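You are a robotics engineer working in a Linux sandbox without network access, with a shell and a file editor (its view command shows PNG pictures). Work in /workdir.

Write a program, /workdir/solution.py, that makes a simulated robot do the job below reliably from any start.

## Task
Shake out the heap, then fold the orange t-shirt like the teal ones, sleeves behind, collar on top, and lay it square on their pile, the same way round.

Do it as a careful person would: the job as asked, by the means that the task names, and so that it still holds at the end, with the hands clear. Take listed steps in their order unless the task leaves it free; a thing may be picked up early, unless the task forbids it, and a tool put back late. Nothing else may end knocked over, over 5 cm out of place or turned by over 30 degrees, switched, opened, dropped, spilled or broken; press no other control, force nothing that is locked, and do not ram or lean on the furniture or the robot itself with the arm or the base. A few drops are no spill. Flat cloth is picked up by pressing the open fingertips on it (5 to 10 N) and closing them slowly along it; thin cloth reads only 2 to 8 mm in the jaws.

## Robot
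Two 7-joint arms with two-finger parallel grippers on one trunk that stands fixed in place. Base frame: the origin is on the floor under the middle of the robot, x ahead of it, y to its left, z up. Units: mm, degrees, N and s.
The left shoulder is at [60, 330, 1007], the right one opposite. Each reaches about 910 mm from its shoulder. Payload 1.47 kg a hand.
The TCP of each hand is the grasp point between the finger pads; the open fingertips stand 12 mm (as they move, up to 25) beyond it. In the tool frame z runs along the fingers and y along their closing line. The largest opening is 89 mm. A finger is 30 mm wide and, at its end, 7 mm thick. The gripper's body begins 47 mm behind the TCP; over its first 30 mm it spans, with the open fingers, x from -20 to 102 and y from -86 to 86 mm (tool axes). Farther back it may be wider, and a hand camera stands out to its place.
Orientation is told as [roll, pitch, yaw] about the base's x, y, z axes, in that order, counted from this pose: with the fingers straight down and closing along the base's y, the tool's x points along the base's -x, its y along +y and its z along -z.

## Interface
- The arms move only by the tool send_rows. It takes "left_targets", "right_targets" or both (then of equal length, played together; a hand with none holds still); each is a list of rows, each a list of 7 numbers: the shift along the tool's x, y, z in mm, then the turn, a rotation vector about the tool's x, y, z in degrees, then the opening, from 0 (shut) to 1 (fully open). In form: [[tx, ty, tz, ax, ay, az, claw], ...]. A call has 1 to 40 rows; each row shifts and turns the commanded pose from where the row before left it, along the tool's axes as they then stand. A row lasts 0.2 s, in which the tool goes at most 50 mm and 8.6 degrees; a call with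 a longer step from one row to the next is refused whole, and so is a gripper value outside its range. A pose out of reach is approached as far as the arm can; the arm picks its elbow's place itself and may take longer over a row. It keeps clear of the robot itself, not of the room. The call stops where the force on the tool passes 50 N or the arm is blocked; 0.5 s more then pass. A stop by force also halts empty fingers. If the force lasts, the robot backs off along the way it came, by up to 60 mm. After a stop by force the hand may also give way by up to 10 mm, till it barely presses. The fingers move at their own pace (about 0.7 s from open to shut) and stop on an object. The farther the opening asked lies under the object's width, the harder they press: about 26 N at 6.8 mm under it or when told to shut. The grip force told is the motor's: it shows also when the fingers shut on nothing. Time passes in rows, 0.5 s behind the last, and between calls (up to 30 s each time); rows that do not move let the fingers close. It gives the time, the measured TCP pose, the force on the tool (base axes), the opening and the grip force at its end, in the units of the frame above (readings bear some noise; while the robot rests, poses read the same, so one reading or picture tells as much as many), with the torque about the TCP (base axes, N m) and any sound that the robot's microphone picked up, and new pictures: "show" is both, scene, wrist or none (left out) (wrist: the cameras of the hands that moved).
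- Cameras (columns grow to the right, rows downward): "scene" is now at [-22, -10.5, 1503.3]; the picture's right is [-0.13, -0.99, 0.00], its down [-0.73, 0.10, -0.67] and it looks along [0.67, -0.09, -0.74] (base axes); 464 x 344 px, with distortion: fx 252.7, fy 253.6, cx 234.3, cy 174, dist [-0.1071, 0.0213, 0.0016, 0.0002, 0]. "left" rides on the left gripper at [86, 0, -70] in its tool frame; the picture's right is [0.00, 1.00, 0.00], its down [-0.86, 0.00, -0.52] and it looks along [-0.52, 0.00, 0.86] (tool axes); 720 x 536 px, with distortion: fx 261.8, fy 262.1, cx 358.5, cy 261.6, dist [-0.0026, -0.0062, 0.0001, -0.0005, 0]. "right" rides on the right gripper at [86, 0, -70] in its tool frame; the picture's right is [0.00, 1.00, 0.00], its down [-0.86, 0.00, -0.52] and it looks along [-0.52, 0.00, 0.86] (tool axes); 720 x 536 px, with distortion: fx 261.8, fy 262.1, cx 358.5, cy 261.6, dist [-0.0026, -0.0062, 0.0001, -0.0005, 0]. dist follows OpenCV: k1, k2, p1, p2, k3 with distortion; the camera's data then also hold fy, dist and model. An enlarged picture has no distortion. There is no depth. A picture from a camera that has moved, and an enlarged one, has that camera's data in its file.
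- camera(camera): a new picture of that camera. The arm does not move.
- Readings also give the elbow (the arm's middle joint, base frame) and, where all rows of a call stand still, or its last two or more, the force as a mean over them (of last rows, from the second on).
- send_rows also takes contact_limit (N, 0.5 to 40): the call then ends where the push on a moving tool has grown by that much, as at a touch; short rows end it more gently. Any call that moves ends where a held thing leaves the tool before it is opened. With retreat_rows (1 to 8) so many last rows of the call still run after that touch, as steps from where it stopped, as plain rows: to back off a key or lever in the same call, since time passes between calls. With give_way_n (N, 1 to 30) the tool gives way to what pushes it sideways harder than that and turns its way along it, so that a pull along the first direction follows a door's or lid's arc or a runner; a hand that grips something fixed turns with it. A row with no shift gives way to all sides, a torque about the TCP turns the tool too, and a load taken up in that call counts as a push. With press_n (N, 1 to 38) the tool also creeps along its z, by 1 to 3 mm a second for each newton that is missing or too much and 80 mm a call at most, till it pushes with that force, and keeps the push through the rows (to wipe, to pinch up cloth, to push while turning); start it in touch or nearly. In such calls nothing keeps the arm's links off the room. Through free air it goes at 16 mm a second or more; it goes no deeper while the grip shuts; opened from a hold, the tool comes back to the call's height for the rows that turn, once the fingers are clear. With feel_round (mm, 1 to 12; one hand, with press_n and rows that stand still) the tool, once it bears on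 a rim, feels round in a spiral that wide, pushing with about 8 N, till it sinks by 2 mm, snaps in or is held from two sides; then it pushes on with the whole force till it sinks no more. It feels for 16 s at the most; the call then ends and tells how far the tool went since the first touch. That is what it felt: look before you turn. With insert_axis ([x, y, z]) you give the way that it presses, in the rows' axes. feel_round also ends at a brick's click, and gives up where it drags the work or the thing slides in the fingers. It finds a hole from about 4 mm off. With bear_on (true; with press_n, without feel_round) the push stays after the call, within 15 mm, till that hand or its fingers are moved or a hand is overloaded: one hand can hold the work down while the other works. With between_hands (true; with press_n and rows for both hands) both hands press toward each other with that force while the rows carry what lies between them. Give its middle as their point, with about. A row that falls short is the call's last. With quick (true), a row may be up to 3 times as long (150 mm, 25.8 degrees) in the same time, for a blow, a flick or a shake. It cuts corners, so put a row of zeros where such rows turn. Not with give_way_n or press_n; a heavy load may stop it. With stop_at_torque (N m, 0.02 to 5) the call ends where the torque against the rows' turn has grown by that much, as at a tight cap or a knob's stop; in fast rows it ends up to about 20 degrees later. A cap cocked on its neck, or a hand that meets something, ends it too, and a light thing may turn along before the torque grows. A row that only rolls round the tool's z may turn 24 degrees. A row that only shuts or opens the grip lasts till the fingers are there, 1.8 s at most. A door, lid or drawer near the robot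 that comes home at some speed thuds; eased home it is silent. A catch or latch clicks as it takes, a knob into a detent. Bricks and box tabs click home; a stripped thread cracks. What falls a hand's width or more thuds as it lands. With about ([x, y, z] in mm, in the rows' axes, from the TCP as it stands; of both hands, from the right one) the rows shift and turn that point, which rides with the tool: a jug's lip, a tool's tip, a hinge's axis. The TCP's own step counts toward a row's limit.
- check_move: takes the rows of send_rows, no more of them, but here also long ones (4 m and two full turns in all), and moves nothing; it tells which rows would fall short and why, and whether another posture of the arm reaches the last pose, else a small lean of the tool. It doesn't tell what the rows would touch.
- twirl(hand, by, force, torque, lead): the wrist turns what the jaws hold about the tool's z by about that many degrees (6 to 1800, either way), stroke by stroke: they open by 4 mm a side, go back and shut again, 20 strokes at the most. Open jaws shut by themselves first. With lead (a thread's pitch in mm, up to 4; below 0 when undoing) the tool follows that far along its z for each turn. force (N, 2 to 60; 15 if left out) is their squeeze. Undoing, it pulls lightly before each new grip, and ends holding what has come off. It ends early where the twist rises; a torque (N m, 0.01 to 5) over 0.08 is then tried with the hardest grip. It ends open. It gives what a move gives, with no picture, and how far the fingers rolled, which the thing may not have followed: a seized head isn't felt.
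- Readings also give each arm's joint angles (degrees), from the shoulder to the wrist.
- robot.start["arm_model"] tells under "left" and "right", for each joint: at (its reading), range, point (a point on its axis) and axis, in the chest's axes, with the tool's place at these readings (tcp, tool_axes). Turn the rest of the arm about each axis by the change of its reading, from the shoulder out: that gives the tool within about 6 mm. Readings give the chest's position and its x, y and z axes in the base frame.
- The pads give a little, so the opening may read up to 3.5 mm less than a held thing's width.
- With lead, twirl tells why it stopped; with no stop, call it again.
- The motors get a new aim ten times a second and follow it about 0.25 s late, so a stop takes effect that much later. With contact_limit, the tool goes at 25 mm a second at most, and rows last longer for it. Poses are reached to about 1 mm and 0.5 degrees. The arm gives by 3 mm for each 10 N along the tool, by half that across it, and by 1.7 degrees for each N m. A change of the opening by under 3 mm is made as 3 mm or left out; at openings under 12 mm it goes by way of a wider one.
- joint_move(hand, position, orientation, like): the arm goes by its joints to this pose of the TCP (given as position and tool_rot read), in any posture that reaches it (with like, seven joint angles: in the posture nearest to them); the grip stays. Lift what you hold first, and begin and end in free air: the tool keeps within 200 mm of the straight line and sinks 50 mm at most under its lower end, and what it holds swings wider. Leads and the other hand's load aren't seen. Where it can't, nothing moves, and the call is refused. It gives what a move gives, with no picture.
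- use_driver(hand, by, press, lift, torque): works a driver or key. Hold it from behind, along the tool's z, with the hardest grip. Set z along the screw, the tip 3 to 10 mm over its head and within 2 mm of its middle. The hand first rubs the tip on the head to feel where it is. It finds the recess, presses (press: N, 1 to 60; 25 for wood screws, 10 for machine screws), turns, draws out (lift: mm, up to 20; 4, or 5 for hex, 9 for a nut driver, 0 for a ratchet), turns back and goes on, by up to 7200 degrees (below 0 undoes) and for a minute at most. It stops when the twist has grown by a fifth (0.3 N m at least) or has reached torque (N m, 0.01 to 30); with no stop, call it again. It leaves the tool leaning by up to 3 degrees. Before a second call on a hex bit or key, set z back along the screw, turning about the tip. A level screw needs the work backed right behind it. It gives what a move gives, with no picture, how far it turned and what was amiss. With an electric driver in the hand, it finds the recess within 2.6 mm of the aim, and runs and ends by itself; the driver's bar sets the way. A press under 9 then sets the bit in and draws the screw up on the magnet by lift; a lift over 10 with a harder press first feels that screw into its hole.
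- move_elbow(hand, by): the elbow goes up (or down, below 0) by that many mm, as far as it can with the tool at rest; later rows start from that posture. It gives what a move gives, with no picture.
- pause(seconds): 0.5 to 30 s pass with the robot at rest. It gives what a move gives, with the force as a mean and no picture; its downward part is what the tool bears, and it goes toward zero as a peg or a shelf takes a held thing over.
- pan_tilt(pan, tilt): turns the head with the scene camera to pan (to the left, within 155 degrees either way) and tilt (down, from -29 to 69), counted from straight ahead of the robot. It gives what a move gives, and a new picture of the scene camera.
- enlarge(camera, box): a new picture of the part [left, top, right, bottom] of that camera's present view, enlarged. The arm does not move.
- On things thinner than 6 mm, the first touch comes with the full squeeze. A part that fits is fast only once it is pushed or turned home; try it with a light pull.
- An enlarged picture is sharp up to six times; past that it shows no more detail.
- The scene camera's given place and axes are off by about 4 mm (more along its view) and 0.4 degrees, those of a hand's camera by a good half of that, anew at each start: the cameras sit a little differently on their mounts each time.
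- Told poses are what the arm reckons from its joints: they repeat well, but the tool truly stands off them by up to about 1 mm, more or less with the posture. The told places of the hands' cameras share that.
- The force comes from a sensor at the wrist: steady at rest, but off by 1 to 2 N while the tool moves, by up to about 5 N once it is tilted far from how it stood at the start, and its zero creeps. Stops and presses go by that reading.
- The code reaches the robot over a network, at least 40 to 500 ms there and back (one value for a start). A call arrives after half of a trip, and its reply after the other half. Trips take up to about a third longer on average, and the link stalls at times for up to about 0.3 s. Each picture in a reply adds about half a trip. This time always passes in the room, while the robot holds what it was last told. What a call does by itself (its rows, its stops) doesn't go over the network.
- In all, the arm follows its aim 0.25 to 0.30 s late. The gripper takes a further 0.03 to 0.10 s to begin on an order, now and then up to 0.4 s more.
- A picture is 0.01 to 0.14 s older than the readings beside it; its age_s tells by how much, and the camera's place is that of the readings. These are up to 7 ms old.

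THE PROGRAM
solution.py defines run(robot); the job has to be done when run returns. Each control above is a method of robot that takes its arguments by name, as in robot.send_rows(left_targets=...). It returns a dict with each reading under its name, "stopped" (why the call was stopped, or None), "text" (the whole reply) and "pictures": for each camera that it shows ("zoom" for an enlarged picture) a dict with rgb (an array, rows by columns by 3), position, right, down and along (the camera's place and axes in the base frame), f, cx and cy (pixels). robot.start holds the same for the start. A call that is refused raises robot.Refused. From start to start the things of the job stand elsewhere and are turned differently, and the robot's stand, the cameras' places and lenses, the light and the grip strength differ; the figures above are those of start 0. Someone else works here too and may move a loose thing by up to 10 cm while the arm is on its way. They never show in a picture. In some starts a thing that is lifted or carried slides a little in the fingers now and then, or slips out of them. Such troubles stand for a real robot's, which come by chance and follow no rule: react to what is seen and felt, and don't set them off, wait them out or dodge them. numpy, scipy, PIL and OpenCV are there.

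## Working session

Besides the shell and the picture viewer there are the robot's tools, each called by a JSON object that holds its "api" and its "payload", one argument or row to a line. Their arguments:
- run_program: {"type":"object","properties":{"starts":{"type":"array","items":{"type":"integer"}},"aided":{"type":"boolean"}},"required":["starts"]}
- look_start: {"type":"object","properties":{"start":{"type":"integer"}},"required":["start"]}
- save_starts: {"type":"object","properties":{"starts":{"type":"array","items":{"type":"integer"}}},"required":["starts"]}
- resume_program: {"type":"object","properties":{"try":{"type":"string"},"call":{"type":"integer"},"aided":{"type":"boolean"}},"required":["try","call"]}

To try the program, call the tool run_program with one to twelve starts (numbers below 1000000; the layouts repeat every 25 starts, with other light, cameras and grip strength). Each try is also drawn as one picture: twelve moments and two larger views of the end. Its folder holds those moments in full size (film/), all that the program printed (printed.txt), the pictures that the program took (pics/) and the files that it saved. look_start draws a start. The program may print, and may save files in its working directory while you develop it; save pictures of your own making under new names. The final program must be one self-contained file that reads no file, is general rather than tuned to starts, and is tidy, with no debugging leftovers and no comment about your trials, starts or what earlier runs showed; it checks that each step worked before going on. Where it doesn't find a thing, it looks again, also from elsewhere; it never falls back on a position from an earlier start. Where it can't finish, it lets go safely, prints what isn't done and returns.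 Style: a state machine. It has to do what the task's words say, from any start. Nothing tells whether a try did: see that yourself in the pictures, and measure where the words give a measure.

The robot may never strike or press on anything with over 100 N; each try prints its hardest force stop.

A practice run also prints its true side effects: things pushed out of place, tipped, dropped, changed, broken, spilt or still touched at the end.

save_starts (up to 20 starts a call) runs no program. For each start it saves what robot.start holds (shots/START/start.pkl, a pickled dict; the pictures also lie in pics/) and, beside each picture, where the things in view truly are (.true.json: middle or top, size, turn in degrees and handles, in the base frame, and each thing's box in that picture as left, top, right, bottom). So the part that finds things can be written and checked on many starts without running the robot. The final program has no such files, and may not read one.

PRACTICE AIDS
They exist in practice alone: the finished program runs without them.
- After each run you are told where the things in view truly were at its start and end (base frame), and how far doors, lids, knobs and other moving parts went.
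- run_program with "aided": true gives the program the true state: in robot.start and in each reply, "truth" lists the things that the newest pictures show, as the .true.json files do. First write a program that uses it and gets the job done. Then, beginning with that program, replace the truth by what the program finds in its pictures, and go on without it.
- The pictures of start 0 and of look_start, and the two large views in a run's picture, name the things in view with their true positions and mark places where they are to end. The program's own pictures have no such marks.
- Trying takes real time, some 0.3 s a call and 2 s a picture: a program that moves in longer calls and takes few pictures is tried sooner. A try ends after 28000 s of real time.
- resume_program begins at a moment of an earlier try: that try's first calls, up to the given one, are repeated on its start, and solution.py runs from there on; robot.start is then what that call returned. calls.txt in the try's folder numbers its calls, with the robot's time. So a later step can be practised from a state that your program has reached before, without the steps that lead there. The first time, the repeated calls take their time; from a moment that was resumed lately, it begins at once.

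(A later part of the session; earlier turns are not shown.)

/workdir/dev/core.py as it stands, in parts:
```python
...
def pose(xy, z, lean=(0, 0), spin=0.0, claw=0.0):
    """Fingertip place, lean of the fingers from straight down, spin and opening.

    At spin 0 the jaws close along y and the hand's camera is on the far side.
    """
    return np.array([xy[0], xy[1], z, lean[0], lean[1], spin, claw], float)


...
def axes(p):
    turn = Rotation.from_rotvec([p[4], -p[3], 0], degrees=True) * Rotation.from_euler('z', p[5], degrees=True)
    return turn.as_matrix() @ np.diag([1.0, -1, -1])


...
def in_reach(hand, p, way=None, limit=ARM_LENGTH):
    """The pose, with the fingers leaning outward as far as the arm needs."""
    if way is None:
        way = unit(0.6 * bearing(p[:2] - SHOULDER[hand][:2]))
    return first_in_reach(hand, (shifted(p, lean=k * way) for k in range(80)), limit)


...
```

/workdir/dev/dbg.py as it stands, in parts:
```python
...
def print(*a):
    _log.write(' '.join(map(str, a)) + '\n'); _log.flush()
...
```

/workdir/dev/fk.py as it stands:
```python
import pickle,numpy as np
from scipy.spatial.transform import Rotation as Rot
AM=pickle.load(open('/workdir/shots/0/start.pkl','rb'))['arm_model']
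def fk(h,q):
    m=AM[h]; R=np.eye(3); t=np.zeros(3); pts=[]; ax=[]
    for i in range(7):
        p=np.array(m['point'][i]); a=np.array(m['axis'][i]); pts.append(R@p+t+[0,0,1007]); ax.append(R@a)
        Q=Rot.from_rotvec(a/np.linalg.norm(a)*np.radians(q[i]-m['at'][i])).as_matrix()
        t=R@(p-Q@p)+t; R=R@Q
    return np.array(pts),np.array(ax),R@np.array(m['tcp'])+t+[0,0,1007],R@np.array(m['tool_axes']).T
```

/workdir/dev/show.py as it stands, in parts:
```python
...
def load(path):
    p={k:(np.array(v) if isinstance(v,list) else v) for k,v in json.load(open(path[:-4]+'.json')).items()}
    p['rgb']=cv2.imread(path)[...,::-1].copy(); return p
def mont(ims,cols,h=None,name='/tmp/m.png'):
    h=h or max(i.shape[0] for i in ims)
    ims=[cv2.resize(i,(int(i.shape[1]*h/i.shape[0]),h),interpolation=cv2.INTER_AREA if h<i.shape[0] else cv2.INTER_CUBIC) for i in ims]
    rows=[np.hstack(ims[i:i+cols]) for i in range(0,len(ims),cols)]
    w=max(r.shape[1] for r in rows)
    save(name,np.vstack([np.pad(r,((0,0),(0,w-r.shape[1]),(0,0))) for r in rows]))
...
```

View /tmp/m.png

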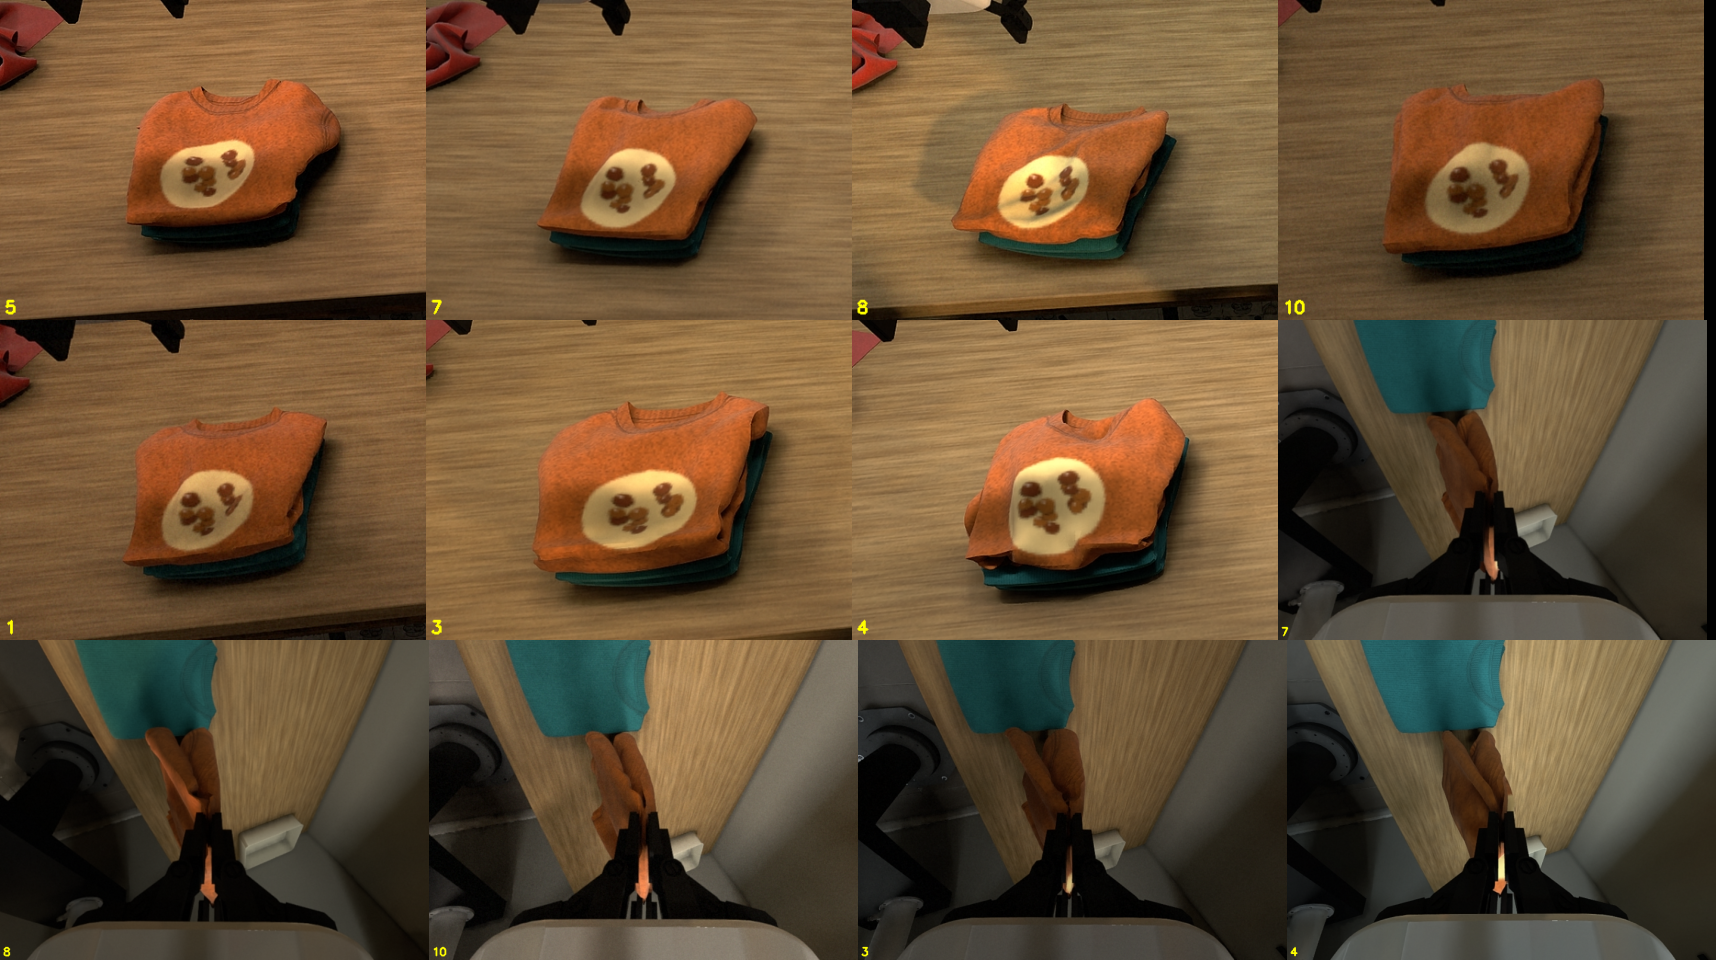

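```bash
cd /workdir; for s in 8 10 3 4; do echo "--- $s"; sed -n '/== stack/,$p' runs/011_start$s/log.txt | grep -v 'still\|hardest\|find_' | cut -c1-170 | sed -n '2,3p;8,22p' ; grep 'strip' runs/011_start$s/log.txt | tail -1; done; python3 - <<'E'
import sys,glob; sys.path.insert(0,'dev')
from show import *
fs=['runs/011_start10/film/10_150s.png','runs/011_start7/film/10_154s.png','runs/011_start8/film/10_165s.png']
ims=[cv2.imread(f)[60:300,60:420,::-1] for f in fs]
ims+=[pickle.load(open(glob.glob(f'runs/009_start{s}/*mhang.pkl')[0],'rb'))['pictures']['zoom']['rgb'] for s in (0,5,7)]
mont(ims,3,400)
E
```

```text
--- 8
#55 take<stack t=145.4 w=675 l [646, 88, 831] op40.0 F[-0.1, 0.0, 0.0] e261 | r [644, -56, 831] op38.8 F[0.5, 0.2, 0.3] e-258
     T [[435, 76, 737], [445, -37, 741], [761, -12, 746], [758, 30, 741]] [856.0, 8.0, 742.0] 0.54 767.0
#58 pinch<take<stack t=150.7 w=711 l [655, 85, 745] op4.8 F[-1.6, 0.1, 6.8] e251 | r [652, -53, 745] op6.8 F[-1.8, -0.2, 8.3] e-248
     T [[456, 78, 741], [468, -40, 742], [755, -12, 746], [753, 30, 741]] [847.0, 7.0, 742.0] 0.51 768.0
#59 stack t=154.1 w=763 l [716, 86, 1052] op4.8 F[0.1, 0.2, 0.2] e263 | r [710, -59, 1053] op6.5 F[0.0, 0.0, 0.3] e-260
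     T [[718, 91, 848], [711, -46, 867], [706, -14, 919], [703, 25, 907]] [747.0, 3.0, 854.0] 0.12 1071.0
#60 lay_on_pile<stack t=157.1 w=810 l [596, 281, 1050] op4.5 F[0.1, 0.1, -0.2] e332 | r [581, 136, 1049] op6.5 F[0.1, 0.2, 0.1] e-196
     T [[599, 291, 846], [579, 146, 861], [577, 179, 914], [580, 222, 903]] [618.0, 198.0, 850.0] 0.12 1065.0
#61 lay_on_pile<stack t=164.8 w=859 l [517, 441, 801] op4.5 F[0.0, 0.2, 0.3] e348 | r [501, 297, 799] op6.0 F[0.4, 0.2, 0.5] e-75
     T [[681, 436, 799], [654, 293, 793], [616, 329, 795], [643, 373, 787]] [701.0, 337.0, 783.0] 0.3 820.0
#62 release<lay_on_pile<stack t=167.7 w=870 l [472, 446, 891] op31.5 F[-0.1, 0.0, 0.0] e331 | r [457, 302, 890] op31.5 F[0.3, 0.7, -0.1] e-82
     T [[682, 436, 798], [655, 294, 791], [617, 329, 796], [643, 373, 787]] [702.0, 338.0, 783.0] 0.31 821.0
== inspect table 739.7003046161826
#63 pictures_from<pictures_from<inspect t=172.6 w=874 l [566, 357, 1029] op88.5 F[0.0, 0.2, -0.1] e325 | r [529, -211, 910] op34.5 F[0.5, -0.1, 0.2] e-303
     T [[682, 436, 798], [655, 294, 791], [617, 329, 796], [643, 373, 787]] [702.0, 338.0, 783.0] 0.31 821.0
FINAL {'name': 'orange t-shirt', 'centre': [593.0, 358.0, 798.0], 'corners': [[492.0, 273.0, 805.0], [686.0, 244.0, 797.0], [693.0, 460.0, 793.0], [509.0, 458.0, 802.0]],
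Not done: the shirt is not square on the pile (28 mm off).
   strip [-94, -97, -99, -98, -98, -98, -97, -96, -94, -94, -96, -99, -101] [102, 100, 98, 96, 94, 93, 93, 92, 92, 92, 94, 94, 96]
--- 10
#58 take<stack t=138.1 w=637 l [655, 82, 832] op40.0 F[-0.2, 0.4, -0.1] e236 | r [653, -47, 832] op38.4 F[-0.1, -0.6, 0.5] e-257
     T [[450, 56, 741], [460, -25, 741], [781, -78, 741], [762, 52, 743]] [868.0, 14.0, 742.0] 0.5 766.0
#61 pinch<take<stack t=143.5 w=661 l [665, 80, 746] op6.8 F[-2.1, 0.7, 7.9] e226 | r [661, -45, 745] op5.6 F[-2.1, -0.8, 6.9] e-247
     T [[475, 58, 741], [481, -20, 742], [776, -78, 741], [758, 53, 744]] [861.0, 17.0, 742.0] 0.48 768.0
#62 stack t=146.9 w=721 l [725, 82, 1042] op6.4 F[-0.3, -0.2, 0.1] e249 | r [722, -51, 1042] op4.4 F[-0.1, 0.1, -0.7] e-258
     T [[714, 64, 846], [700, -61, 852], [703, -4, 865], [712, 14, 909]] [756.0, 17.0, 840.0] 0.11 1057.0
#63 lay_on_pile<stack t=149.8 w=775 l [638, 271, 1042] op6.0 F[0.0, 0.0, -0.6] e322 | r [647, 138, 1043] op4.0 F[-1.7, 0.0, -0.4] e-186
     T [[632, 255, 845], [637, 114, 852], [630, 166, 862], [638, 203, 908]] [671.0, 204.0, 840.0] 0.11 1055.0
#64 lay_on_pile<stack t=156.8 w=875 l [532, 416, 793] op5.6 F[1.5, -0.2, 3.7] e335 | r [539, 283, 793] op4.0 F[1.2, -0.4, 3.5] e-93
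     T [[710, 434, 789], [687, 283, 783], [689, 324, 783], [674, 366, 805]] [722.0, 356.0, 783.0] 0.28 826.0
#65 release<lay_on_pile<stack t=160.3 w=886 l [487, 413, 881] op31.6 F[-0.3, 0.2, -0.5] e333 | r [494, 281, 879] op30.8 F[-0.6, -0.5, -0.1] e-108
     T [[711, 434, 788], [687, 283, 783], [689, 324, 782], [676, 367, 804]] [722.0, 357.0, 783.0] 0.29 825.0
== inspect table 740.1014088409422
#66 pictures_from<pictures_from<inspect t=165.5 w=891 l [596, 354, 1029] op88.8 F[-0.1, -0.1, 0.2] e329 | r [532, -210, 909] op36.8 F[-1.2, -0.2, 0.0] e-307
     T [[711, 434, 788], [687, 283, 783], [689, 324, 782], [676, 367, 804]] [722.0, 357.0, 783.0] 0.29 825.0
FINAL {'name': 'orange t-shirt', 'centre': [630.0, 351.0, 798.0], 'corners': [[521.0, 432.0, 791.0], [537.0, 262.0, 789.0], [734.0, 254.0, 796.0], [710.0, 467.0, 784.0]],
Not done: the shirt is not square on the pile (28 mm off).
   strip [-94, -92, -92, -92, -89, -88, -88, -87, -88, -88, -98, -89, -89] [90, 92, 92, 91, 89, 88, 86, 85, 85, 85, 87, 88, 90]
--- 3
#67 take<stack t=189.1 w=858 l [654, 97, 834] op40.1 F[0.4, -0.1, -0.3] e284 | r [653, -28, 833] op38.0 F[0.1, 0.4, 0.5] e-200
     T [[440, 83, 741], [449, 20, 741], [780, -5, 741], [770, 66, 743]] [868.0, 27.0, 742.0] 0.5 770.0
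#70 pinch<take<stack t=195.2 w=882 l [663, 95, 745] op4.0 F[-1.4, 0.9, 6.1] e278 | r [661, -25, 745] op4.8 F[-2.0, 0.7, 6.9] e-188
     T [[466, 91, 742], [473, 19, 741], [775, -6, 741], [767, 66, 743]] [862.0, 23.0, 742.0] 0.45 770.0
#71 stack t=199.0 w=928 l [725, 96, 1058] op4.0 F[0.5, -0.4, -1.1] e277 | r [721, -31, 1060] op4.8 F[-0.6, 0.5, 0.5] e-224
     T [[733, 86, 861], [701, 3, 865], [710, 22, 891], [700, 23, 920]] [760.0, 22.0, 852.0] 0.12 1075.0
#72 lay_on_pile<stack t=201.2 w=956 l [620, 272, 1059] op4.0 F[0.5, 0.5, -0.6] e327 | r [622, 145, 1057] op4.8 F[-0.4, 0.5, 0.5] e-161
     T [[620, 273, 862], [614, 171, 859], [611, 205, 886], [602, 205, 907]] [662.0, 208.0, 852.0] 0.12 1075.0
#73 lay_on_pile<stack t=208.5 w=1055 l [519, 421, 809] op3.6 F[1.2, 0.2, -0.2] e343 | r [524, 291, 807] op4.0 F[0.3, 0.1, 1.1] e-67
     T [[686, 428, 787], [675, 316, 790], [658, 351, 786], [649, 366, 787]] [723.0, 355.0, 783.0] 0.3 823.0
#74 release<lay_on_pile<stack t=211.5 w=1069 l [474, 420, 899] op30.8 F[0.9, 0.6, -0.8] e296 | r [478, 291, 898] op30.8 F[-0.5, 0.7, 1.1] e-90
     T [[686, 428, 786], [675, 316, 789], [658, 351, 786], [649, 367, 787]] [723.0, 355.0, 783.0] 0.31 824.0
== inspect table 740.4003046161826
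#75 pictures_from<pictures_from<inspect t=216.5 w=1074 l [580, 357, 1029] op88.7 F[1.0, 0.6, -0.5] e318 | r [530, -211, 910] op36.9 F[0.2, -0.2, 0.0] e-301
     T [[686, 428, 786], [675, 316, 789], [658, 351, 786], [649, 367, 787]] [723.0, 355.0, 783.0] 0.31 824.0
FINAL {'name': 'orange t-shirt', 'centre': [607.0, 358.0, 797.0], 'corners': [[512.0, 439.0, 796.0], [515.0, 265.0, 793.0], [711.0, 248.0, 789.0], [697.0, 471.0, 788.0]],
Not done: the shirt is not square on the pile (106 mm off).
   strip [-85, -86, -86, -86, -86, -85, -85, -86, -85, -83, -83, -83, -84] [89, 89, 86, 84, 84, 84, 84, 82, 80, 80, 80, 81, 82]
--- 4
#71 take<stack t=175.3 w=751 l [661, 77, 832] op40.0 F[-0.2, 0.2, -0.1] e267 | r [661, -42, 831] op39.6 F[-0.5, 0.2, 0.2] e-218
     T [[457, 25, 744], [460, -30, 742], [778, -7, 741], [770, 59, 741]] [876.0, 11.0, 742.0] 0.47 780.0
#74 pinch<take<stack t=181.3 w=776 l [668, 73, 744] op4.4 F[-2.3, 0.6, 7.6] e257 | r [668, -39, 745] op5.2 F[-1.6, -0.1, 7.3] e-208
     T [[478, 29, 746], [480, -31, 742], [773, -7, 741], [766, 59, 741]] [867.0, 9.0, 742.0] 0.45 780.0
#75 stack t=184.7 w=821 l [727, 77, 1050] op4.4 F[0.0, 0.1, -0.2] e267 | r [730, -42, 1051] op4.8 F[-1.2, -0.8, -0.3] e-235
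     T [[694, 29, 850], [730, -30, 855], [731, 8, 897], [721, 28, 908]] [778.0, 3.0, 843.0] 0.12 1065.0
#76 lay_on_pile<stack t=186.9 w=850 l [646, 267, 1047] op4.4 F[0.1, 0.1, -0.6] e325 | r [651, 148, 1047] op4.4 F[0.5, -0.7, -0.1] e-167
     T [[621, 228, 843], [653, 147, 850], [658, 196, 889], [645, 217, 900]] [699.0, 190.0, 839.0] 0.13 1060.0
#77 lay_on_pile<stack t=194.6 w=943 l [545, 413, 800] op4.0 F[-0.2, 0.2, 0.3] e347 | r [547, 293, 799] op4.0 F[-1.3, -0.8, 0.2] e-70
     T [[673, 395, 787], [671, 312, 789], [672, 358, 791], [648, 390, 799]] [735.0, 337.0, 785.0] 0.27 837.0
#78 release<lay_on_pile<stack t=197.3 w=952 l [500, 411, 890] op31.2 F[0.0, -0.2, -0.1] e309 | r [504, 291, 889] op31.6 F[-1.5, -0.8, 0.3] e-89
     T [[673, 395, 786], [672, 312, 787], [672, 358, 790], [649, 390, 799]] [736.0, 337.0, 784.0] 0.28 838.0
== inspect table 739.900190385491
#79 pictures_from<pictures_from<inspect t=201.5 w=957 l [603, 358, 1030] op88.8 F[-0.1, 0.4, -0.2] e329 | r [530, -209, 911] op34.4 F[-0.2, 0.3, 0.0] e-300
     T [[673, 395, 786], [672, 312, 787], [672, 358, 790], [649, 390, 799]] [736.0, 337.0, 784.0] 0.28 838.0
FINAL {'name': 'orange t-shirt', 'centre': [627.0, 349.0, 803.0], 'corners': [[539.0, 273.0, 802.0], [738.0, 276.0, 804.0], [736.0, 436.0, 788.0], [539.0, 434.0, 808.0]],
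Not done: the shirt is not square on the pile (100 mm off).
   strip [-83, -83, -82, -83, -83, -82, -80, -80, -81, -81, -81, -80, -79] [90, 88, 84, 81, 80, 80, 81, 82, 81, 82, 84, 83, 81]
```

View /tmp/m.png

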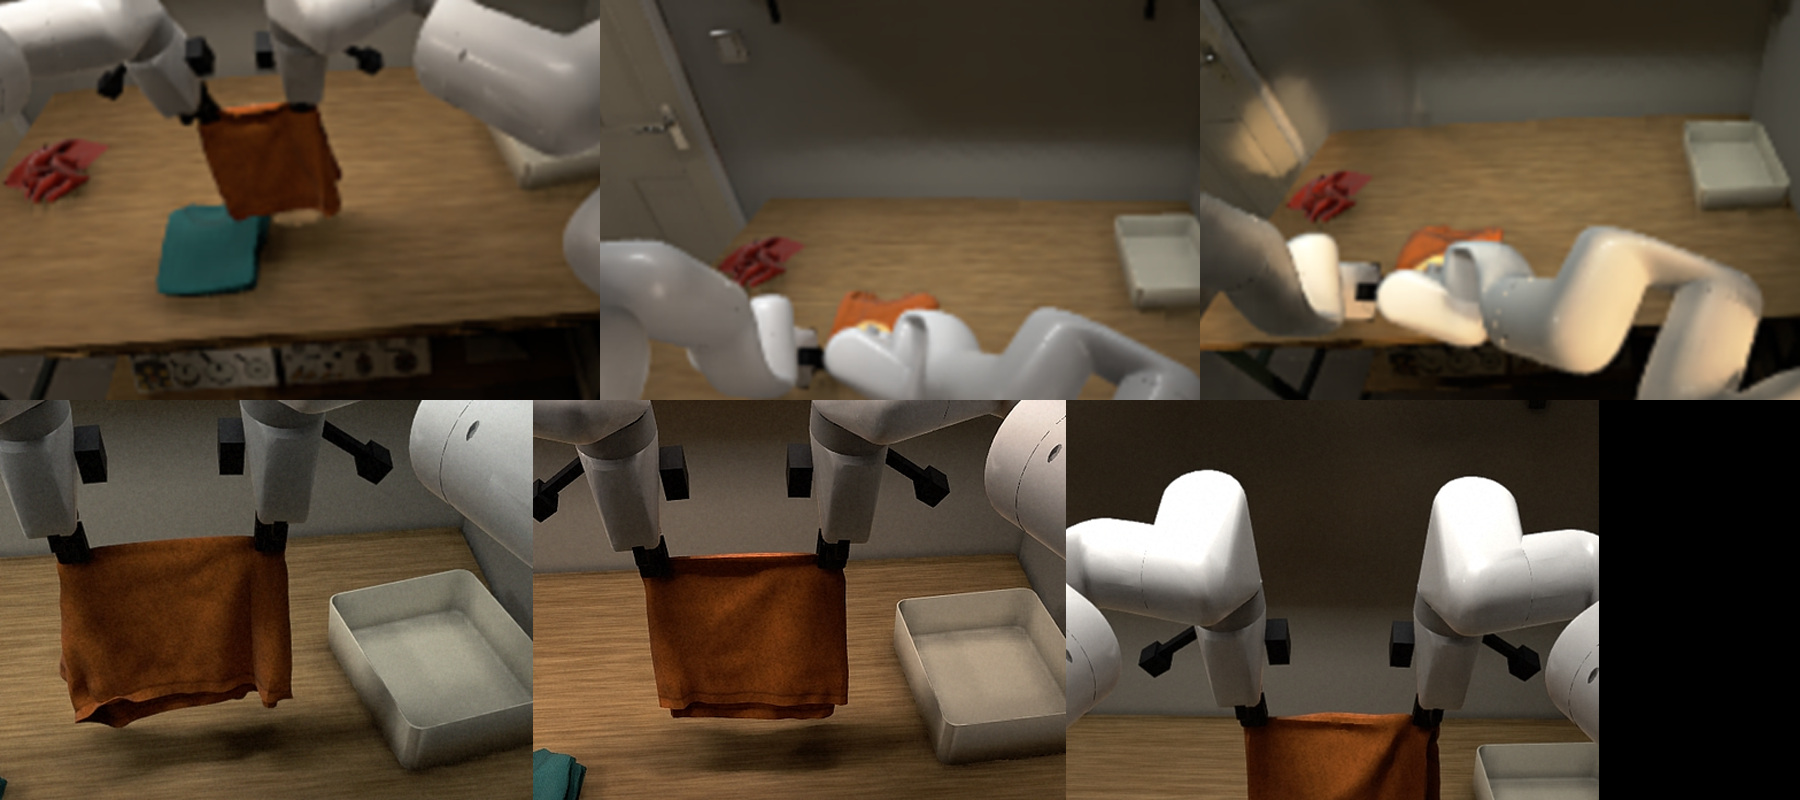

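```bash
cd /workdir; cat > dev/ik.py <<'E'
import sys; sys.path.insert(0,'/workdir/dev')
exec(open('/workdir/dev/core.py').read())
from fk import fk
from scipy.optimize import least_squares
def ik(h,p,ey=None,q0=None):
    R=axes(p); tcp=p[:3]-25*R[:,2]
    def res(q):
        pts,ax,t,T=fk(h,q); r=[*(t-tcp),*(Rotation.from_matrix(T@R.T).as_rotvec()*200)]
        r.append((pts[3][1]-ey)*.2 if ey is not None else (pts[3][2]-1400)*.01); return r
    s=least_squares(res,q0 if q0 is not None else [15,45,5,85,0,45,15+p[5]*-1]); return s.x,np.linalg.norm(s.fun[:6])
def segs(h,q):
    pts,ax,t,T=fk(h,q); j7=t-247*T[:,2]
    return [(pts[3],pts[4]),(pts[4],j7),(j7,t-60*T[:,2]),(pts[1],pts[3])]
def dist(ql,qr):
    s=np.linspace(0,1,25)[:,None]; A=[a+s*(b-a) for a,b in segs('left',ql)]; B=[a+s*(b-a) for a,b in segs('right',qr)]
    D=np.array([[cdist(a,b).min() for b in B] for a in A]); return round(D.min()),np.unravel_index(D.argmin(),D.shape)
if __name__=='__main__':
    np.set_printoptions(precision=0,suppress=True,legacy='1.25')
    def case(name,l,le,r,re):
        l=in_reach('left',l); r=in_reach('right',r); ql,a=ik('left',l,le); qr,b=ik('right',r,re); print(name,dist(ql,qr),ql,qr,round(a),round(b),fk('left',ql)[0][3],fk('right',qr)[0][3])
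    case('1 blocked',pose((481,-28),841,(20,0)),271,pose((848,-38),839,(35,0)),-183)
    case('10 ok',pose((475,-62),834,(20,0)),214,pose((851,-65),839,(35,0)),-230)
    case('10 blocked',pose((850,91),838,(31,0)),209,pose((472,78),838,(20,0)),-257)
    case('10 ok low',pose((850,90),756,(31,0)),206,pose((474,91),753,(20,0)),-226)
    for nl in (0,20,30,40):
      for y in (-75,-50):
        for z,dy in ((750,0),(810,0),(875,117)):
            case(f'R lean{nl} y{y} z{z}',pose((475,y+dy),z,(nl,0)),None,pose((860,y+dy),z,(35,0)),None)
E
python3 dev/ik.py; for s in 7 3; do grep 'tuck' runs/011_start$s/log.txt | cut -c1-170; done
```

```text
1 blocked (114, (2, 0)) [ 16.  16.  30. 121. -39.  36.  73.] [ 35.  66. -26.  52.  11.  33.  24.] 0 0 [ 174.  271. 1275.] [ 307. -183. 1085.]
10 ok (134, (2, 0)) [ 60.  18. -13. 118. -20.  32.  64.] [ 21.  61.  -0.  54. -21.  33.  35.] 0 0 [ 141.  214. 1269.] [ 324. -230. 1102.]
10 blocked (107, (0, 2)) [ 29.  63. -20.  53.   9.  37.  18.] [ 16.  24.  36. 113. -45.  43.  81.] 0 0 [ 316.  209. 1098.] [ 202. -257. 1258.]
10 ok low (98, (0, 1)) [ 28.  71. -20.  51.  10.  31.  19.] [ 23.  35.  28. 110. -56.  37.  91.] 0 0 [ 326.  206. 1057.] [ 239. -226. 1221.]
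R lean0 y-75 z750 (99, (2, 0)) [ 44.  35.  -0. 101.   0.  44.  44.] [ 22.  71.  -5.  52. -19.  23.  37.] 0 0 [ 211.  182. 1216.] [ 335. -226. 1052.]
R lean0 y-75 z810 (96, (2, 0)) [ 44.  29.  -0. 100.   0.  51.  44.] [ 22.  66.  -4.  51. -16.  31.  32.] 0 0 [ 195.  198. 1237.] [ 329. -227. 1081.]
R lean0 y-75 z875 (141, (2, 0)) [ 35.  11.  -0. 115.   0.  54.  35.] [ 31.  66. -10.  49. -38.  19.  62.] 0 0 [ 147.  269. 1285.] [ 312. -189. 1077.]
R lean0 y-50 z750 (109, (2, 0)) [ 42.  32.  -0. 106.   0.  42.  42.] [ 24.  73.  -7.  50. -23.  21.  43.] 0 0 [ 208.  194. 1226.] [ 333. -216. 1043.]
R lean0 y-50 z810 (105, (2, 0)) [ 42.  26.  -0. 105.   0.  49.  42.] [ 24.  67.  -5.  51. -19.  28.  37.] 0 0 [ 190.  211. 1247.] [ 327. -218. 1075.]
R lean0 y-50 z875 (153, (2, 1)) [ 212.   -8. -180.  118.   -0.   53.   32.] [ 33.  70. -13.  46. -52.  15.  80.] 0 0 [ 140.  280. 1289.] [ 312. -182. 1062.]
R lean20 y-75 z750 (129, (2, 0)) [ 50.  30.  -3. 115. -33.  25.  76.] [ 22.  71.  -5.  52. -19.  23.  37.] 0 0 [ 184.  186. 1236.] [ 335. -226. 1052.]
R lean20 y-75 z810 (124, (2, 0)) [ 51.  22.  -3. 116. -27.  31.  70.] [ 22.  66.  -4.  51. -16.  31.  32.] 0 0 [ 163.  208. 1258.] [ 329. -227. 1081.]
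R lean20 y-75 z875 (163, (2, 0)) [ 52.   2. -13. 132. -23.  32.  56.] [ 31.  66. -10.  49. -38.  19.  62.] 0 0 [ 107.  291. 1298.] [ 312. -189. 1077.]
R lean20 y-50 z750 (139, (2, 0)) [ 48.  27.  -4. 120. -34.  22.  76.] [ 24.  73.  -7.  50. -23.  21.  43.] 0 0 [ 182.  198. 1244.] [ 333. -216. 1043.]
R lean20 y-50 z810 (134, (2, 0)) [ 49.  19.  -3. 120. -28.  29.  69.] [ 24.  67.  -5.  51. -19.  28.  37.] 0 0 [ 159.  221. 1266.] [ 327. -218. 1075.]
R lean20 y-50 z875 (175, (2, 0)) [ 22.  -1.  13. 136. -22.  31.  54.] [ 33.  70. -13.  46. -52.  15.  80.] 0 0 [  97.  302. 1301.] [ 312. -182. 1062.]
R lean30 y-75 z750 (149, (1, 0)) [ 51.  29.  -3. 117. -60.  24. 102.] [ 22.  71.  -5.  52. -19.  23.  37.] 0 0 [ 181.  184. 1237.] [ 335. -226. 1052.]
R lean30 y-75 z810 (142, (2, 0)) [ 53.  21.  -4. 119. -50.  28.  92.] [ 22.  66.  -4.  51. -16.  31.  32.] 0 0 [ 157.  209. 1261.] [ 329. -227. 1081.]
R lean30 y-75 z875 (175, (2, 0)) [-12.  -1.  51. 138. -45.  26.  77.] [ 31.  66. -10.  49. -38.  19.  62.] 0 0 [  98.  296. 1300.] [ 312. -189. 1077.]
R lean30 y-50 z750 (158, (2, 0)) [ 49.  27.  -3. 121. -64.  22. 104.] [ 24.  73.  -7.  50. -23.  21.  43.] 0 0 [ 180.  197. 1245.] [ 333. -216. 1043.]
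R lean30 y-50 z810 (151, (2, 0)) [ 51.  18.  -4. 124. -52.  26.  92.] [ 24.  67.  -5.  51. -19.  28.  37.] 0 0 [ 153.  222. 1268.] [ 327. -218. 1075.]
R lean30 y-50 z875 (185, (2, 0)) [ 29.  -3.   6. 141. -45.  24.  75.] [ 33.  70. -13.  46. -52.  15.  80.] 0 0 [  88.  307. 1302.] [ 312. -182. 1062.]
R lean40 y-75 z750 (175, (1, 0)) [ 52.  30.  -1. 118. -82.  30. 125.] [ 22.  71.  -5.  52. -19.  23.  37.] 0 0 [ 178.  180. 1235.] [ 335. -226. 1052.]
R lean40 y-75 z810 (163, (2, 0)) [ 54.  21.  -2. 121. -72.  31. 114.] [ 22.  66.  -4.  51. -16.  31.  32.] 0 0 [ 154.  206. 1261.] [ 329. -227. 1081.]
R lean40 y-75 z875 (187, (2, 0)) [-157.    1.  197.  140.  -72.   26.  103.] [ 31.  66. -10.  49. -38.  19.  62.] 0 0 [  95.  298. 1301.] [ 312. -189. 1077.]
R lean40 y-50 z750 (182, (2, 0)) [ 50.  27.  -0. 122. -86.  29. 128.] [ 24.  73.  -7.  50. -23.  21.  43.] 0 0 [ 178.  192. 1243.] [ 333. -216. 1043.]
R lean40 y-50 z810 (172, (2, 0)) [ 51.  19.  -2. 125. -76.  30. 116.] [ 24.  67.  -5.  51. -19.  28.  37.] 0 0 [ 151.  220. 1268.] [ 327. -218. 1075.]
R lean40 y-50 z875 (194, (2, 0)) [ 34.  -4.   3. 143. -74.  23. 102.] [ 33.  70. -13.  46. -52.  15.  80.] 0 0 [  86.  309. 1303.] [ 312. -182. 1062.]
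== tuck table 740.5015230660663
#39 take<tuck t=91.7 w=455 l [474, -72, 836] op31.3 F[0.0, -0.1, 0.0] e222 | r [845, -79, 838] op32.7 F[0.3, 0.0, 0.4] e-236
#40 pinch<take<tuck t=95.4 w=468 l [473, -74, 754] op31.3 F[0.1, 0.0, 0.0] e187 | r [845, -80, 756] op30.0 F[0.2, 0.0, 0.1] e-232
#41 pinch<take<tuck t=96.6 w=475 l [476, -74, 747] op31.6 F[-0.4, 0.3, 2.7] e184 | r [850, -80, 750] op30.0 F[-0.5, 0.1, 2.6] e-232
#42 pinch<take<tuck t=97.8 w=483 l [477, -75, 747] op31.6 F[-1.4, 0.3, 6.0] e183 | r [852, -80, 750] op30.0 F[-1.5, 0.5, 5.6] e-232
#43 pinch<take<tuck t=99.5 w=495 l [479, -70, 746] op3.2 F[0.8, -1.3, 6.3] e185 | r [855, -74, 750] op3.2 F[-0.3, -1.7, 6.3] e-229
#44 tuck t=104.3 w=565 l [475, -62, 749] op2.7 F[0.1, 0.8, 3.0] e191 | r [857, -68, 753] op3.2 F[0.9, 0.8, 3.3] e-227
#45 release<tuck t=106.5 w=578 l [475, -81, 838] op25.9 F[-0.1, 0.0, 0.1] e218 | r [855, -88, 839] op26.7 F[0.1, 0.1, 0.3] e-240
== tuck table 740.5015230660663
#48 take<tuck t=114.3 w=589 l [844, 80, 839] op30.8 F[0.0, 0.0, 0.0] e222 | r [473, 88, 837] op32.4 F[0.1, 0.1, 0.4] e-239
#49 pinch<take<tuck t=116.7 w=597 l [845, 79, 756] op30.8 F[0.1, 0.0, -0.1] e219 | r [473, 88, 754] op32.4 F[0.1, 0.0, 0.0] e-214
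#50 pinch<take<tuck t=118.4 w=608 l [850, 78, 749] op30.8 F[-0.6, 0.1, 2.4] e220 | r [476, 88, 747] op30.8 F[0.3, 0.6, 2.4] e-211
#51 pinch<take<tuck t=119.7 w=614 l [852, 78, 749] op30.8 F[-1.5, -0.2, 5.0] e221 | r [476, 89, 747] op30.8 F[-1.1, -0.3, 7.0] e-211
#52 pinch<take<tuck t=121.3 w=623 l [855, 72, 749] op3.2 F[-0.1, 1.2, 6.2] e219 | r [477, 83, 747] op6.5 F[0.3, 1.6, 5.4] e-214
#53 tuck t=126.1 w=653 l [856, 65, 752] op3.2 F[-0.5, -1.2, 3.5] e213 | r [473, 76, 750] op3.5 F[-0.2, -0.6, 3.6] e-217
#54 release<tuck t=128.3 w=667 l [856, 86, 838] op26.7 F[0.2, -0.2, 0.2] e224 | r [474, 96, 839] op26.5 F[-0.1, 0.2, -0.1] e-233
== tuck table 740.4003046161826
#49 take<tuck t=137.4 w=692 l [473, -40, 836] op30.8 F[0.8, 0.4, -0.2] e267 | r [847, -52, 840] op31.9 F[-0.5, 0.3, 0.8] e-188
#50 pinch<take<tuck t=139.9 w=696 l [473, -39, 753] op30.8 F[0.7, 0.3, -0.6] e243 | r [847, -52, 757] op31.9 F[-0.2, 0.3, 0.7] e-186
#51 pinch<take<tuck t=141.8 w=704 l [477, -40, 747] op30.8 F[0.0, 1.2, 3.6] e241 | r [851, -52, 751] op29.3 F[-0.9, 0.3, 2.6] e-190
#52 pinch<take<tuck t=143.2 w=710 l [477, -41, 747] op31.2 F[-1.0, 1.0, 5.8] e240 | r [853, -51, 751] op29.3 F[-1.6, 0.2, 4.7] e-191
#53 pinch<take<tuck t=145.1 w=720 l [479, -37, 747] op3.2 F[0.5, -1.7, 7.5] e242 | r [856, -45, 751] op3.6 F[-1.2, -1.1, 6.4] e-193
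#54 tuck t=150.4 w=749 l [476, -39, 752] op3.2 F[0.7, 0.2, 0.1] e211 | r [856, -52, 757] op3.2 F[-0.6, 1.1, 2.4] e-228
#55 release<tuck t=152.8 w=760 l [476, -59, 843] op26.8 F[0.5, 0.2, -0.6] e226 | r [856, -72, 846] op26.8 F[-0.5, 0.7, 1.5] e-241
== tuck table 740.4003046161826
#58 take<tuck t=161.8 w=770 l [850, 102, 838] op31.2 F[1.0, 0.0, -0.4] e261 | r [471, 114, 836] op32.9 F[-0.6, 0.4, 0.4] e-198
#59 pinch<take<tuck t=164.5 w=775 l [851, 99, 756] op31.2 F[1.4, 0.4, -0.1] e256 | r [471, 115, 753] op32.9 F[-0.3, 0.4, 0.2] e-167
#60 pinch<take<tuck t=166.4 w=783 l [856, 99, 749] op31.2 F[0.4, 0.6, 2.5] e254 | r [475, 115, 747] op29.6 F[-0.9, 0.0, 3.2] e-165
#61 pinch<take<tuck t=167.9 w=789 l [858, 99, 749] op31.2 F[-0.4, 0.8, 4.3] e254 | r [475, 116, 747] op29.6 F[-1.5, -0.5, 6.0] e-164
#62 pinch<take<tuck t=170.2 w=803 l [861, 93, 750] op2.9 F[0.2, 0.8, 6.2] e249 | r [476, 111, 747] op3.2 F[0.3, 1.7, 6.6] e-166
#63 tuck t=176.3 w=837 l [860, 99, 752] op2.9 F[1.0, 0.3, 0.0] e294 | r [473, 115, 753] op3.2 F[0.1, -0.4, 0.5] e-135
#64 release<tuck t=179.3 w=847 l [861, 119, 842] op26.8 F[1.3, 0.5, -0.7] e316 | r [475, 135, 843] op26.0 F[-0.1, -0.1, -0.4] e-145
```

```bash
cd /workdir; grep -B9 -A3 'row 21' runs/011_start15/log.txt | cut -c1-200; grep -n 'pinch<take' -A0 runs/011_start15/log.txt | awk '{print $2,$3,$9,$18}' | grep -v 'op[0-9][0-9]\.[0-9] op[0-9][0-9]\.' | head -30; sed -n '/^#9[0-9]/,$p' runs/011_start15/log.txt | cut -c1-200 | head -30; grep -h 'pinch<take<spread' runs/011_start*/log.txt | awk '{print $9,$18}' | grep -v 'op[0-9][0-9]' | tr '\n' ';'
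```

```text
#77 pinch<take<spread t=187.5 w=863 l [461, 172, 748] op30.8 F[0.3, -0.3, 0.9] e284 | r [460, -123, 748] op32.4 F[-0.1, 0.0, 0.5] e-279
     T [[428, -117, 714], [726, -161, 747], [473, -135, 754], [475, 239, 759]] [600.0, 68.0, 755.0] 0.46 776.0
#78 pinch<take<spread t=189.2 w=872 l [461, 172, 745] op30.8 F[0.2, 0.0, 4.0] e283 | r [462, -122, 745] op31.5 F[0.1, -0.5, 4.9] e-278
     T [[430, -117, 713], [725, -162, 747], [473, -134, 751], [475, 239, 760]] [599.0, 68.0, 756.0] 0.45 777.0
#79 pinch<take<spread t=190.8 w=880 l [475, 172, 744] op7.1 F[-1.6, -0.7, 7.1] e280 | r [476, -121, 745] op7.1 F[-2.1, -0.3, 7.2] e-276
     T [[419, -116, 724], [724, -162, 747], [478, -134, 750], [477, 234, 765]] [601.0, 69.0, 752.0] 0.44 776.0
#80 lift_and_shake<spread t=194.1 w=897 l [622, 133, 1197] op6.9 F[0.4, -0.3, -0.4] e286 | r [621, -133, 1196] op6.4 F[0.3, -0.1, -0.4] e-293
     T [[642, 181, 943], [630, -118, 882], [621, -146, 1201], [627, 197, 1183]] [661.0, 35.0, 1047.0] 0.16 1220.0
#81 lift_and_shake<spread t=198.7 w=917 l [623, 235, 1196] op4.4 F[0.3, -0.1, -0.2] e313 | r [622, -235, 1195] op0.0 F[0.0, 0.0, -0.1] e-317
  !! ['stopped in row 21 (right hand): the held thing left the tool; the commanded pose is now the measured one']
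     T [[664, 403, 1017], [623, 467, 859], [650, 407, 833], [624, 290, 1172]] [604.0, 349.0, 1047.0] 0.16 1211.0
spread: no cloth in the right hand
== recover table 740.000647308605
pinch<take<shake_out t=18.8 op37.3 755]
   
pinch<take<shake_out t=20.0 op37.3 746]
   
pinch<take<shake_out t=21.2 op37.3 743]
   
pinch<take<shake_out t=22.8 op37.3 743]
   
pinch<take<shake_out t=27.8 op37.3 764]
   
pinch<take<shake_out t=29.0 op37.3 764]
   
pinch<take<shake_out t=30.2 op37.5 764]
   
pinch<take<shake_out t=31.9 op2.8 764]
   
pinch<take<spread t=62.2 op30.8 750]
   
pinch<take<spread t=63.4 op30.8 742]
   
pinch<take<spread t=65.0 op6.9 742]
   
pinch<take<shake_out t=97.4 op38.0 749]
   
pinch<take<shake_out t=98.7 op38.4 741]
   
pinch<take<shake_out t=100.8 op2.8 741]
   
pinch<take<shake_out t=126.5 op37.3 748]
   
#90 pinch<take<spread t=222.3 w=993 l [510, -16, 754] op30.8 F[0.5, -0.3, 0.5] e226 | r [807, -91, 754] op29.9 F[0.0, 0.0, 1.0] e-223
     T [[731, 66, 764], [661, 59, 741], [761, -34, 741], [557, 51, 766]] [672.0, 7.0, 762.0] 0.3 788.0
#91 pinch<take<spread t=223.6 w=998 l [514, -17, 750] op31.3 F[-0.9, 0.1, 4.9] e224 | r [809, -91, 752] op29.9 F[-1.2, -0.2, 4.1] e-223
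     T [[731, 67, 763], [661, 59, 741], [762, -34, 741], [558, 49, 765]] [673.0, 7.0, 762.0] 0.3 787.0
#92 pinch<take<spread t=225.2 w=1006 l [518, -5, 751] op3.2 F[0.1, -1.7, 5.8] e229 | r [815, -78, 752] op6.4 F[-0.7, -2.2, 6.5] e-218
     T [[731, 67, 763], [661, 59, 741], [765, -32, 741], [560, 47, 764]] [674.0, 7.0, 761.0] 0.28 787.0
#93 lift_and_shake<spread t=229.0 w=1027 l [621, 140, 1195] op3.2 F[0.7, -0.3, -0.3] e304 | r [620, -137, 1195] op3.9 F[0.1, -0.5, -0.7] e-284
     T [[615, 207, 919], [607, -86, 872], [614, -134, 1122], [649, 122, 1125]] [651.0, -11.0, 1099.0] 0.16 1213.0
#94 lift_and_shake<spread t=231.5 w=1039 l [621, 174, 1197] op3.2 F[0.5, -2.8, 0.0] e313 | r [619, -170, 1194] op3.9 F[-0.2, 2.3, 0.1] e-295
     T [[605, 202, 924], [591, -63, 887], [613, -167, 1122], [654, 145, 1134]] [648.0, -16.0, 1121.0] 0.15 1213.0
#95 lift_and_shake<spread t=232.5 w=1044 l [620, 166, 1279] op3.2 F[0.7, -1.4, -0.2] e311 | r [621, -167, 1280] op3.9 F[0.1, 0.4, -0.5] e-298
     T [[604, 200, 1003], [598, -79, 966], [624, -167, 1208], [653, 138, 1215]] [643.0, -20.0, 1198.0] 0.13 1298.0
#96 lift_and_shake<spread t=234.7 w=1055 l [620, 166, 1180] op3.2 F[0.5, -1.3, 0.0] e314 | r [619, -167, 1180] op3.7 F[-0.2, 1.2, -0.3] e-317
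     T [[604, 201, 904], [594, -78, 866], [624, -166, 1108], [653, 138, 1116]] [644.0, -20.0, 1098.0] 0.14 1197.0
   find_hanging Hanging(depth=316.0, middle=44.978065940129675, print_seen=False)
#97 draw_out<spread t=241.2 w=1084 l [468, 180, 749] op2.8 F[0.7, -1.0, 0.7] e311 | r [469, -153, 751] op3.7 F[0.7, 0.6, 3.0] e-278
     T [[734, 233, 744], [753, -60, 742], [520, -166, 752], [538, 155, 761]] [562.0, -2.0, 755.0] 0.65 776.0
#98 release<draw_out<spread t=243.4 w=1092 l [436, 181, 838] op26.5 F[0.5, -0.4, -0.1] e311 | r [437, -154, 839] op26.5 F[-0.3, 0.0, -0.3] e-326
     T [[734, 233, 744], [753, -60, 742], [512, -178, 751], [538, 154, 757]] [565.0, -2.0, 749.0] 0.66 775.0
== look table 740.000647308605
dev time limit
op3.2 742];op2.9 742];op4.0 746];op3.2 742];op3.2 742];op2.9 742];op6.9 742];op7.1 745];op3.2 752];op3.2 746];op5.2 746];op0.0 742];op0.0 743];op0.0 748];op0.0 743];op2.5 744];op4.8 746];op2.4 742];op2.8 747];op2.9 742];op3.5 743];op2.5 742];
```

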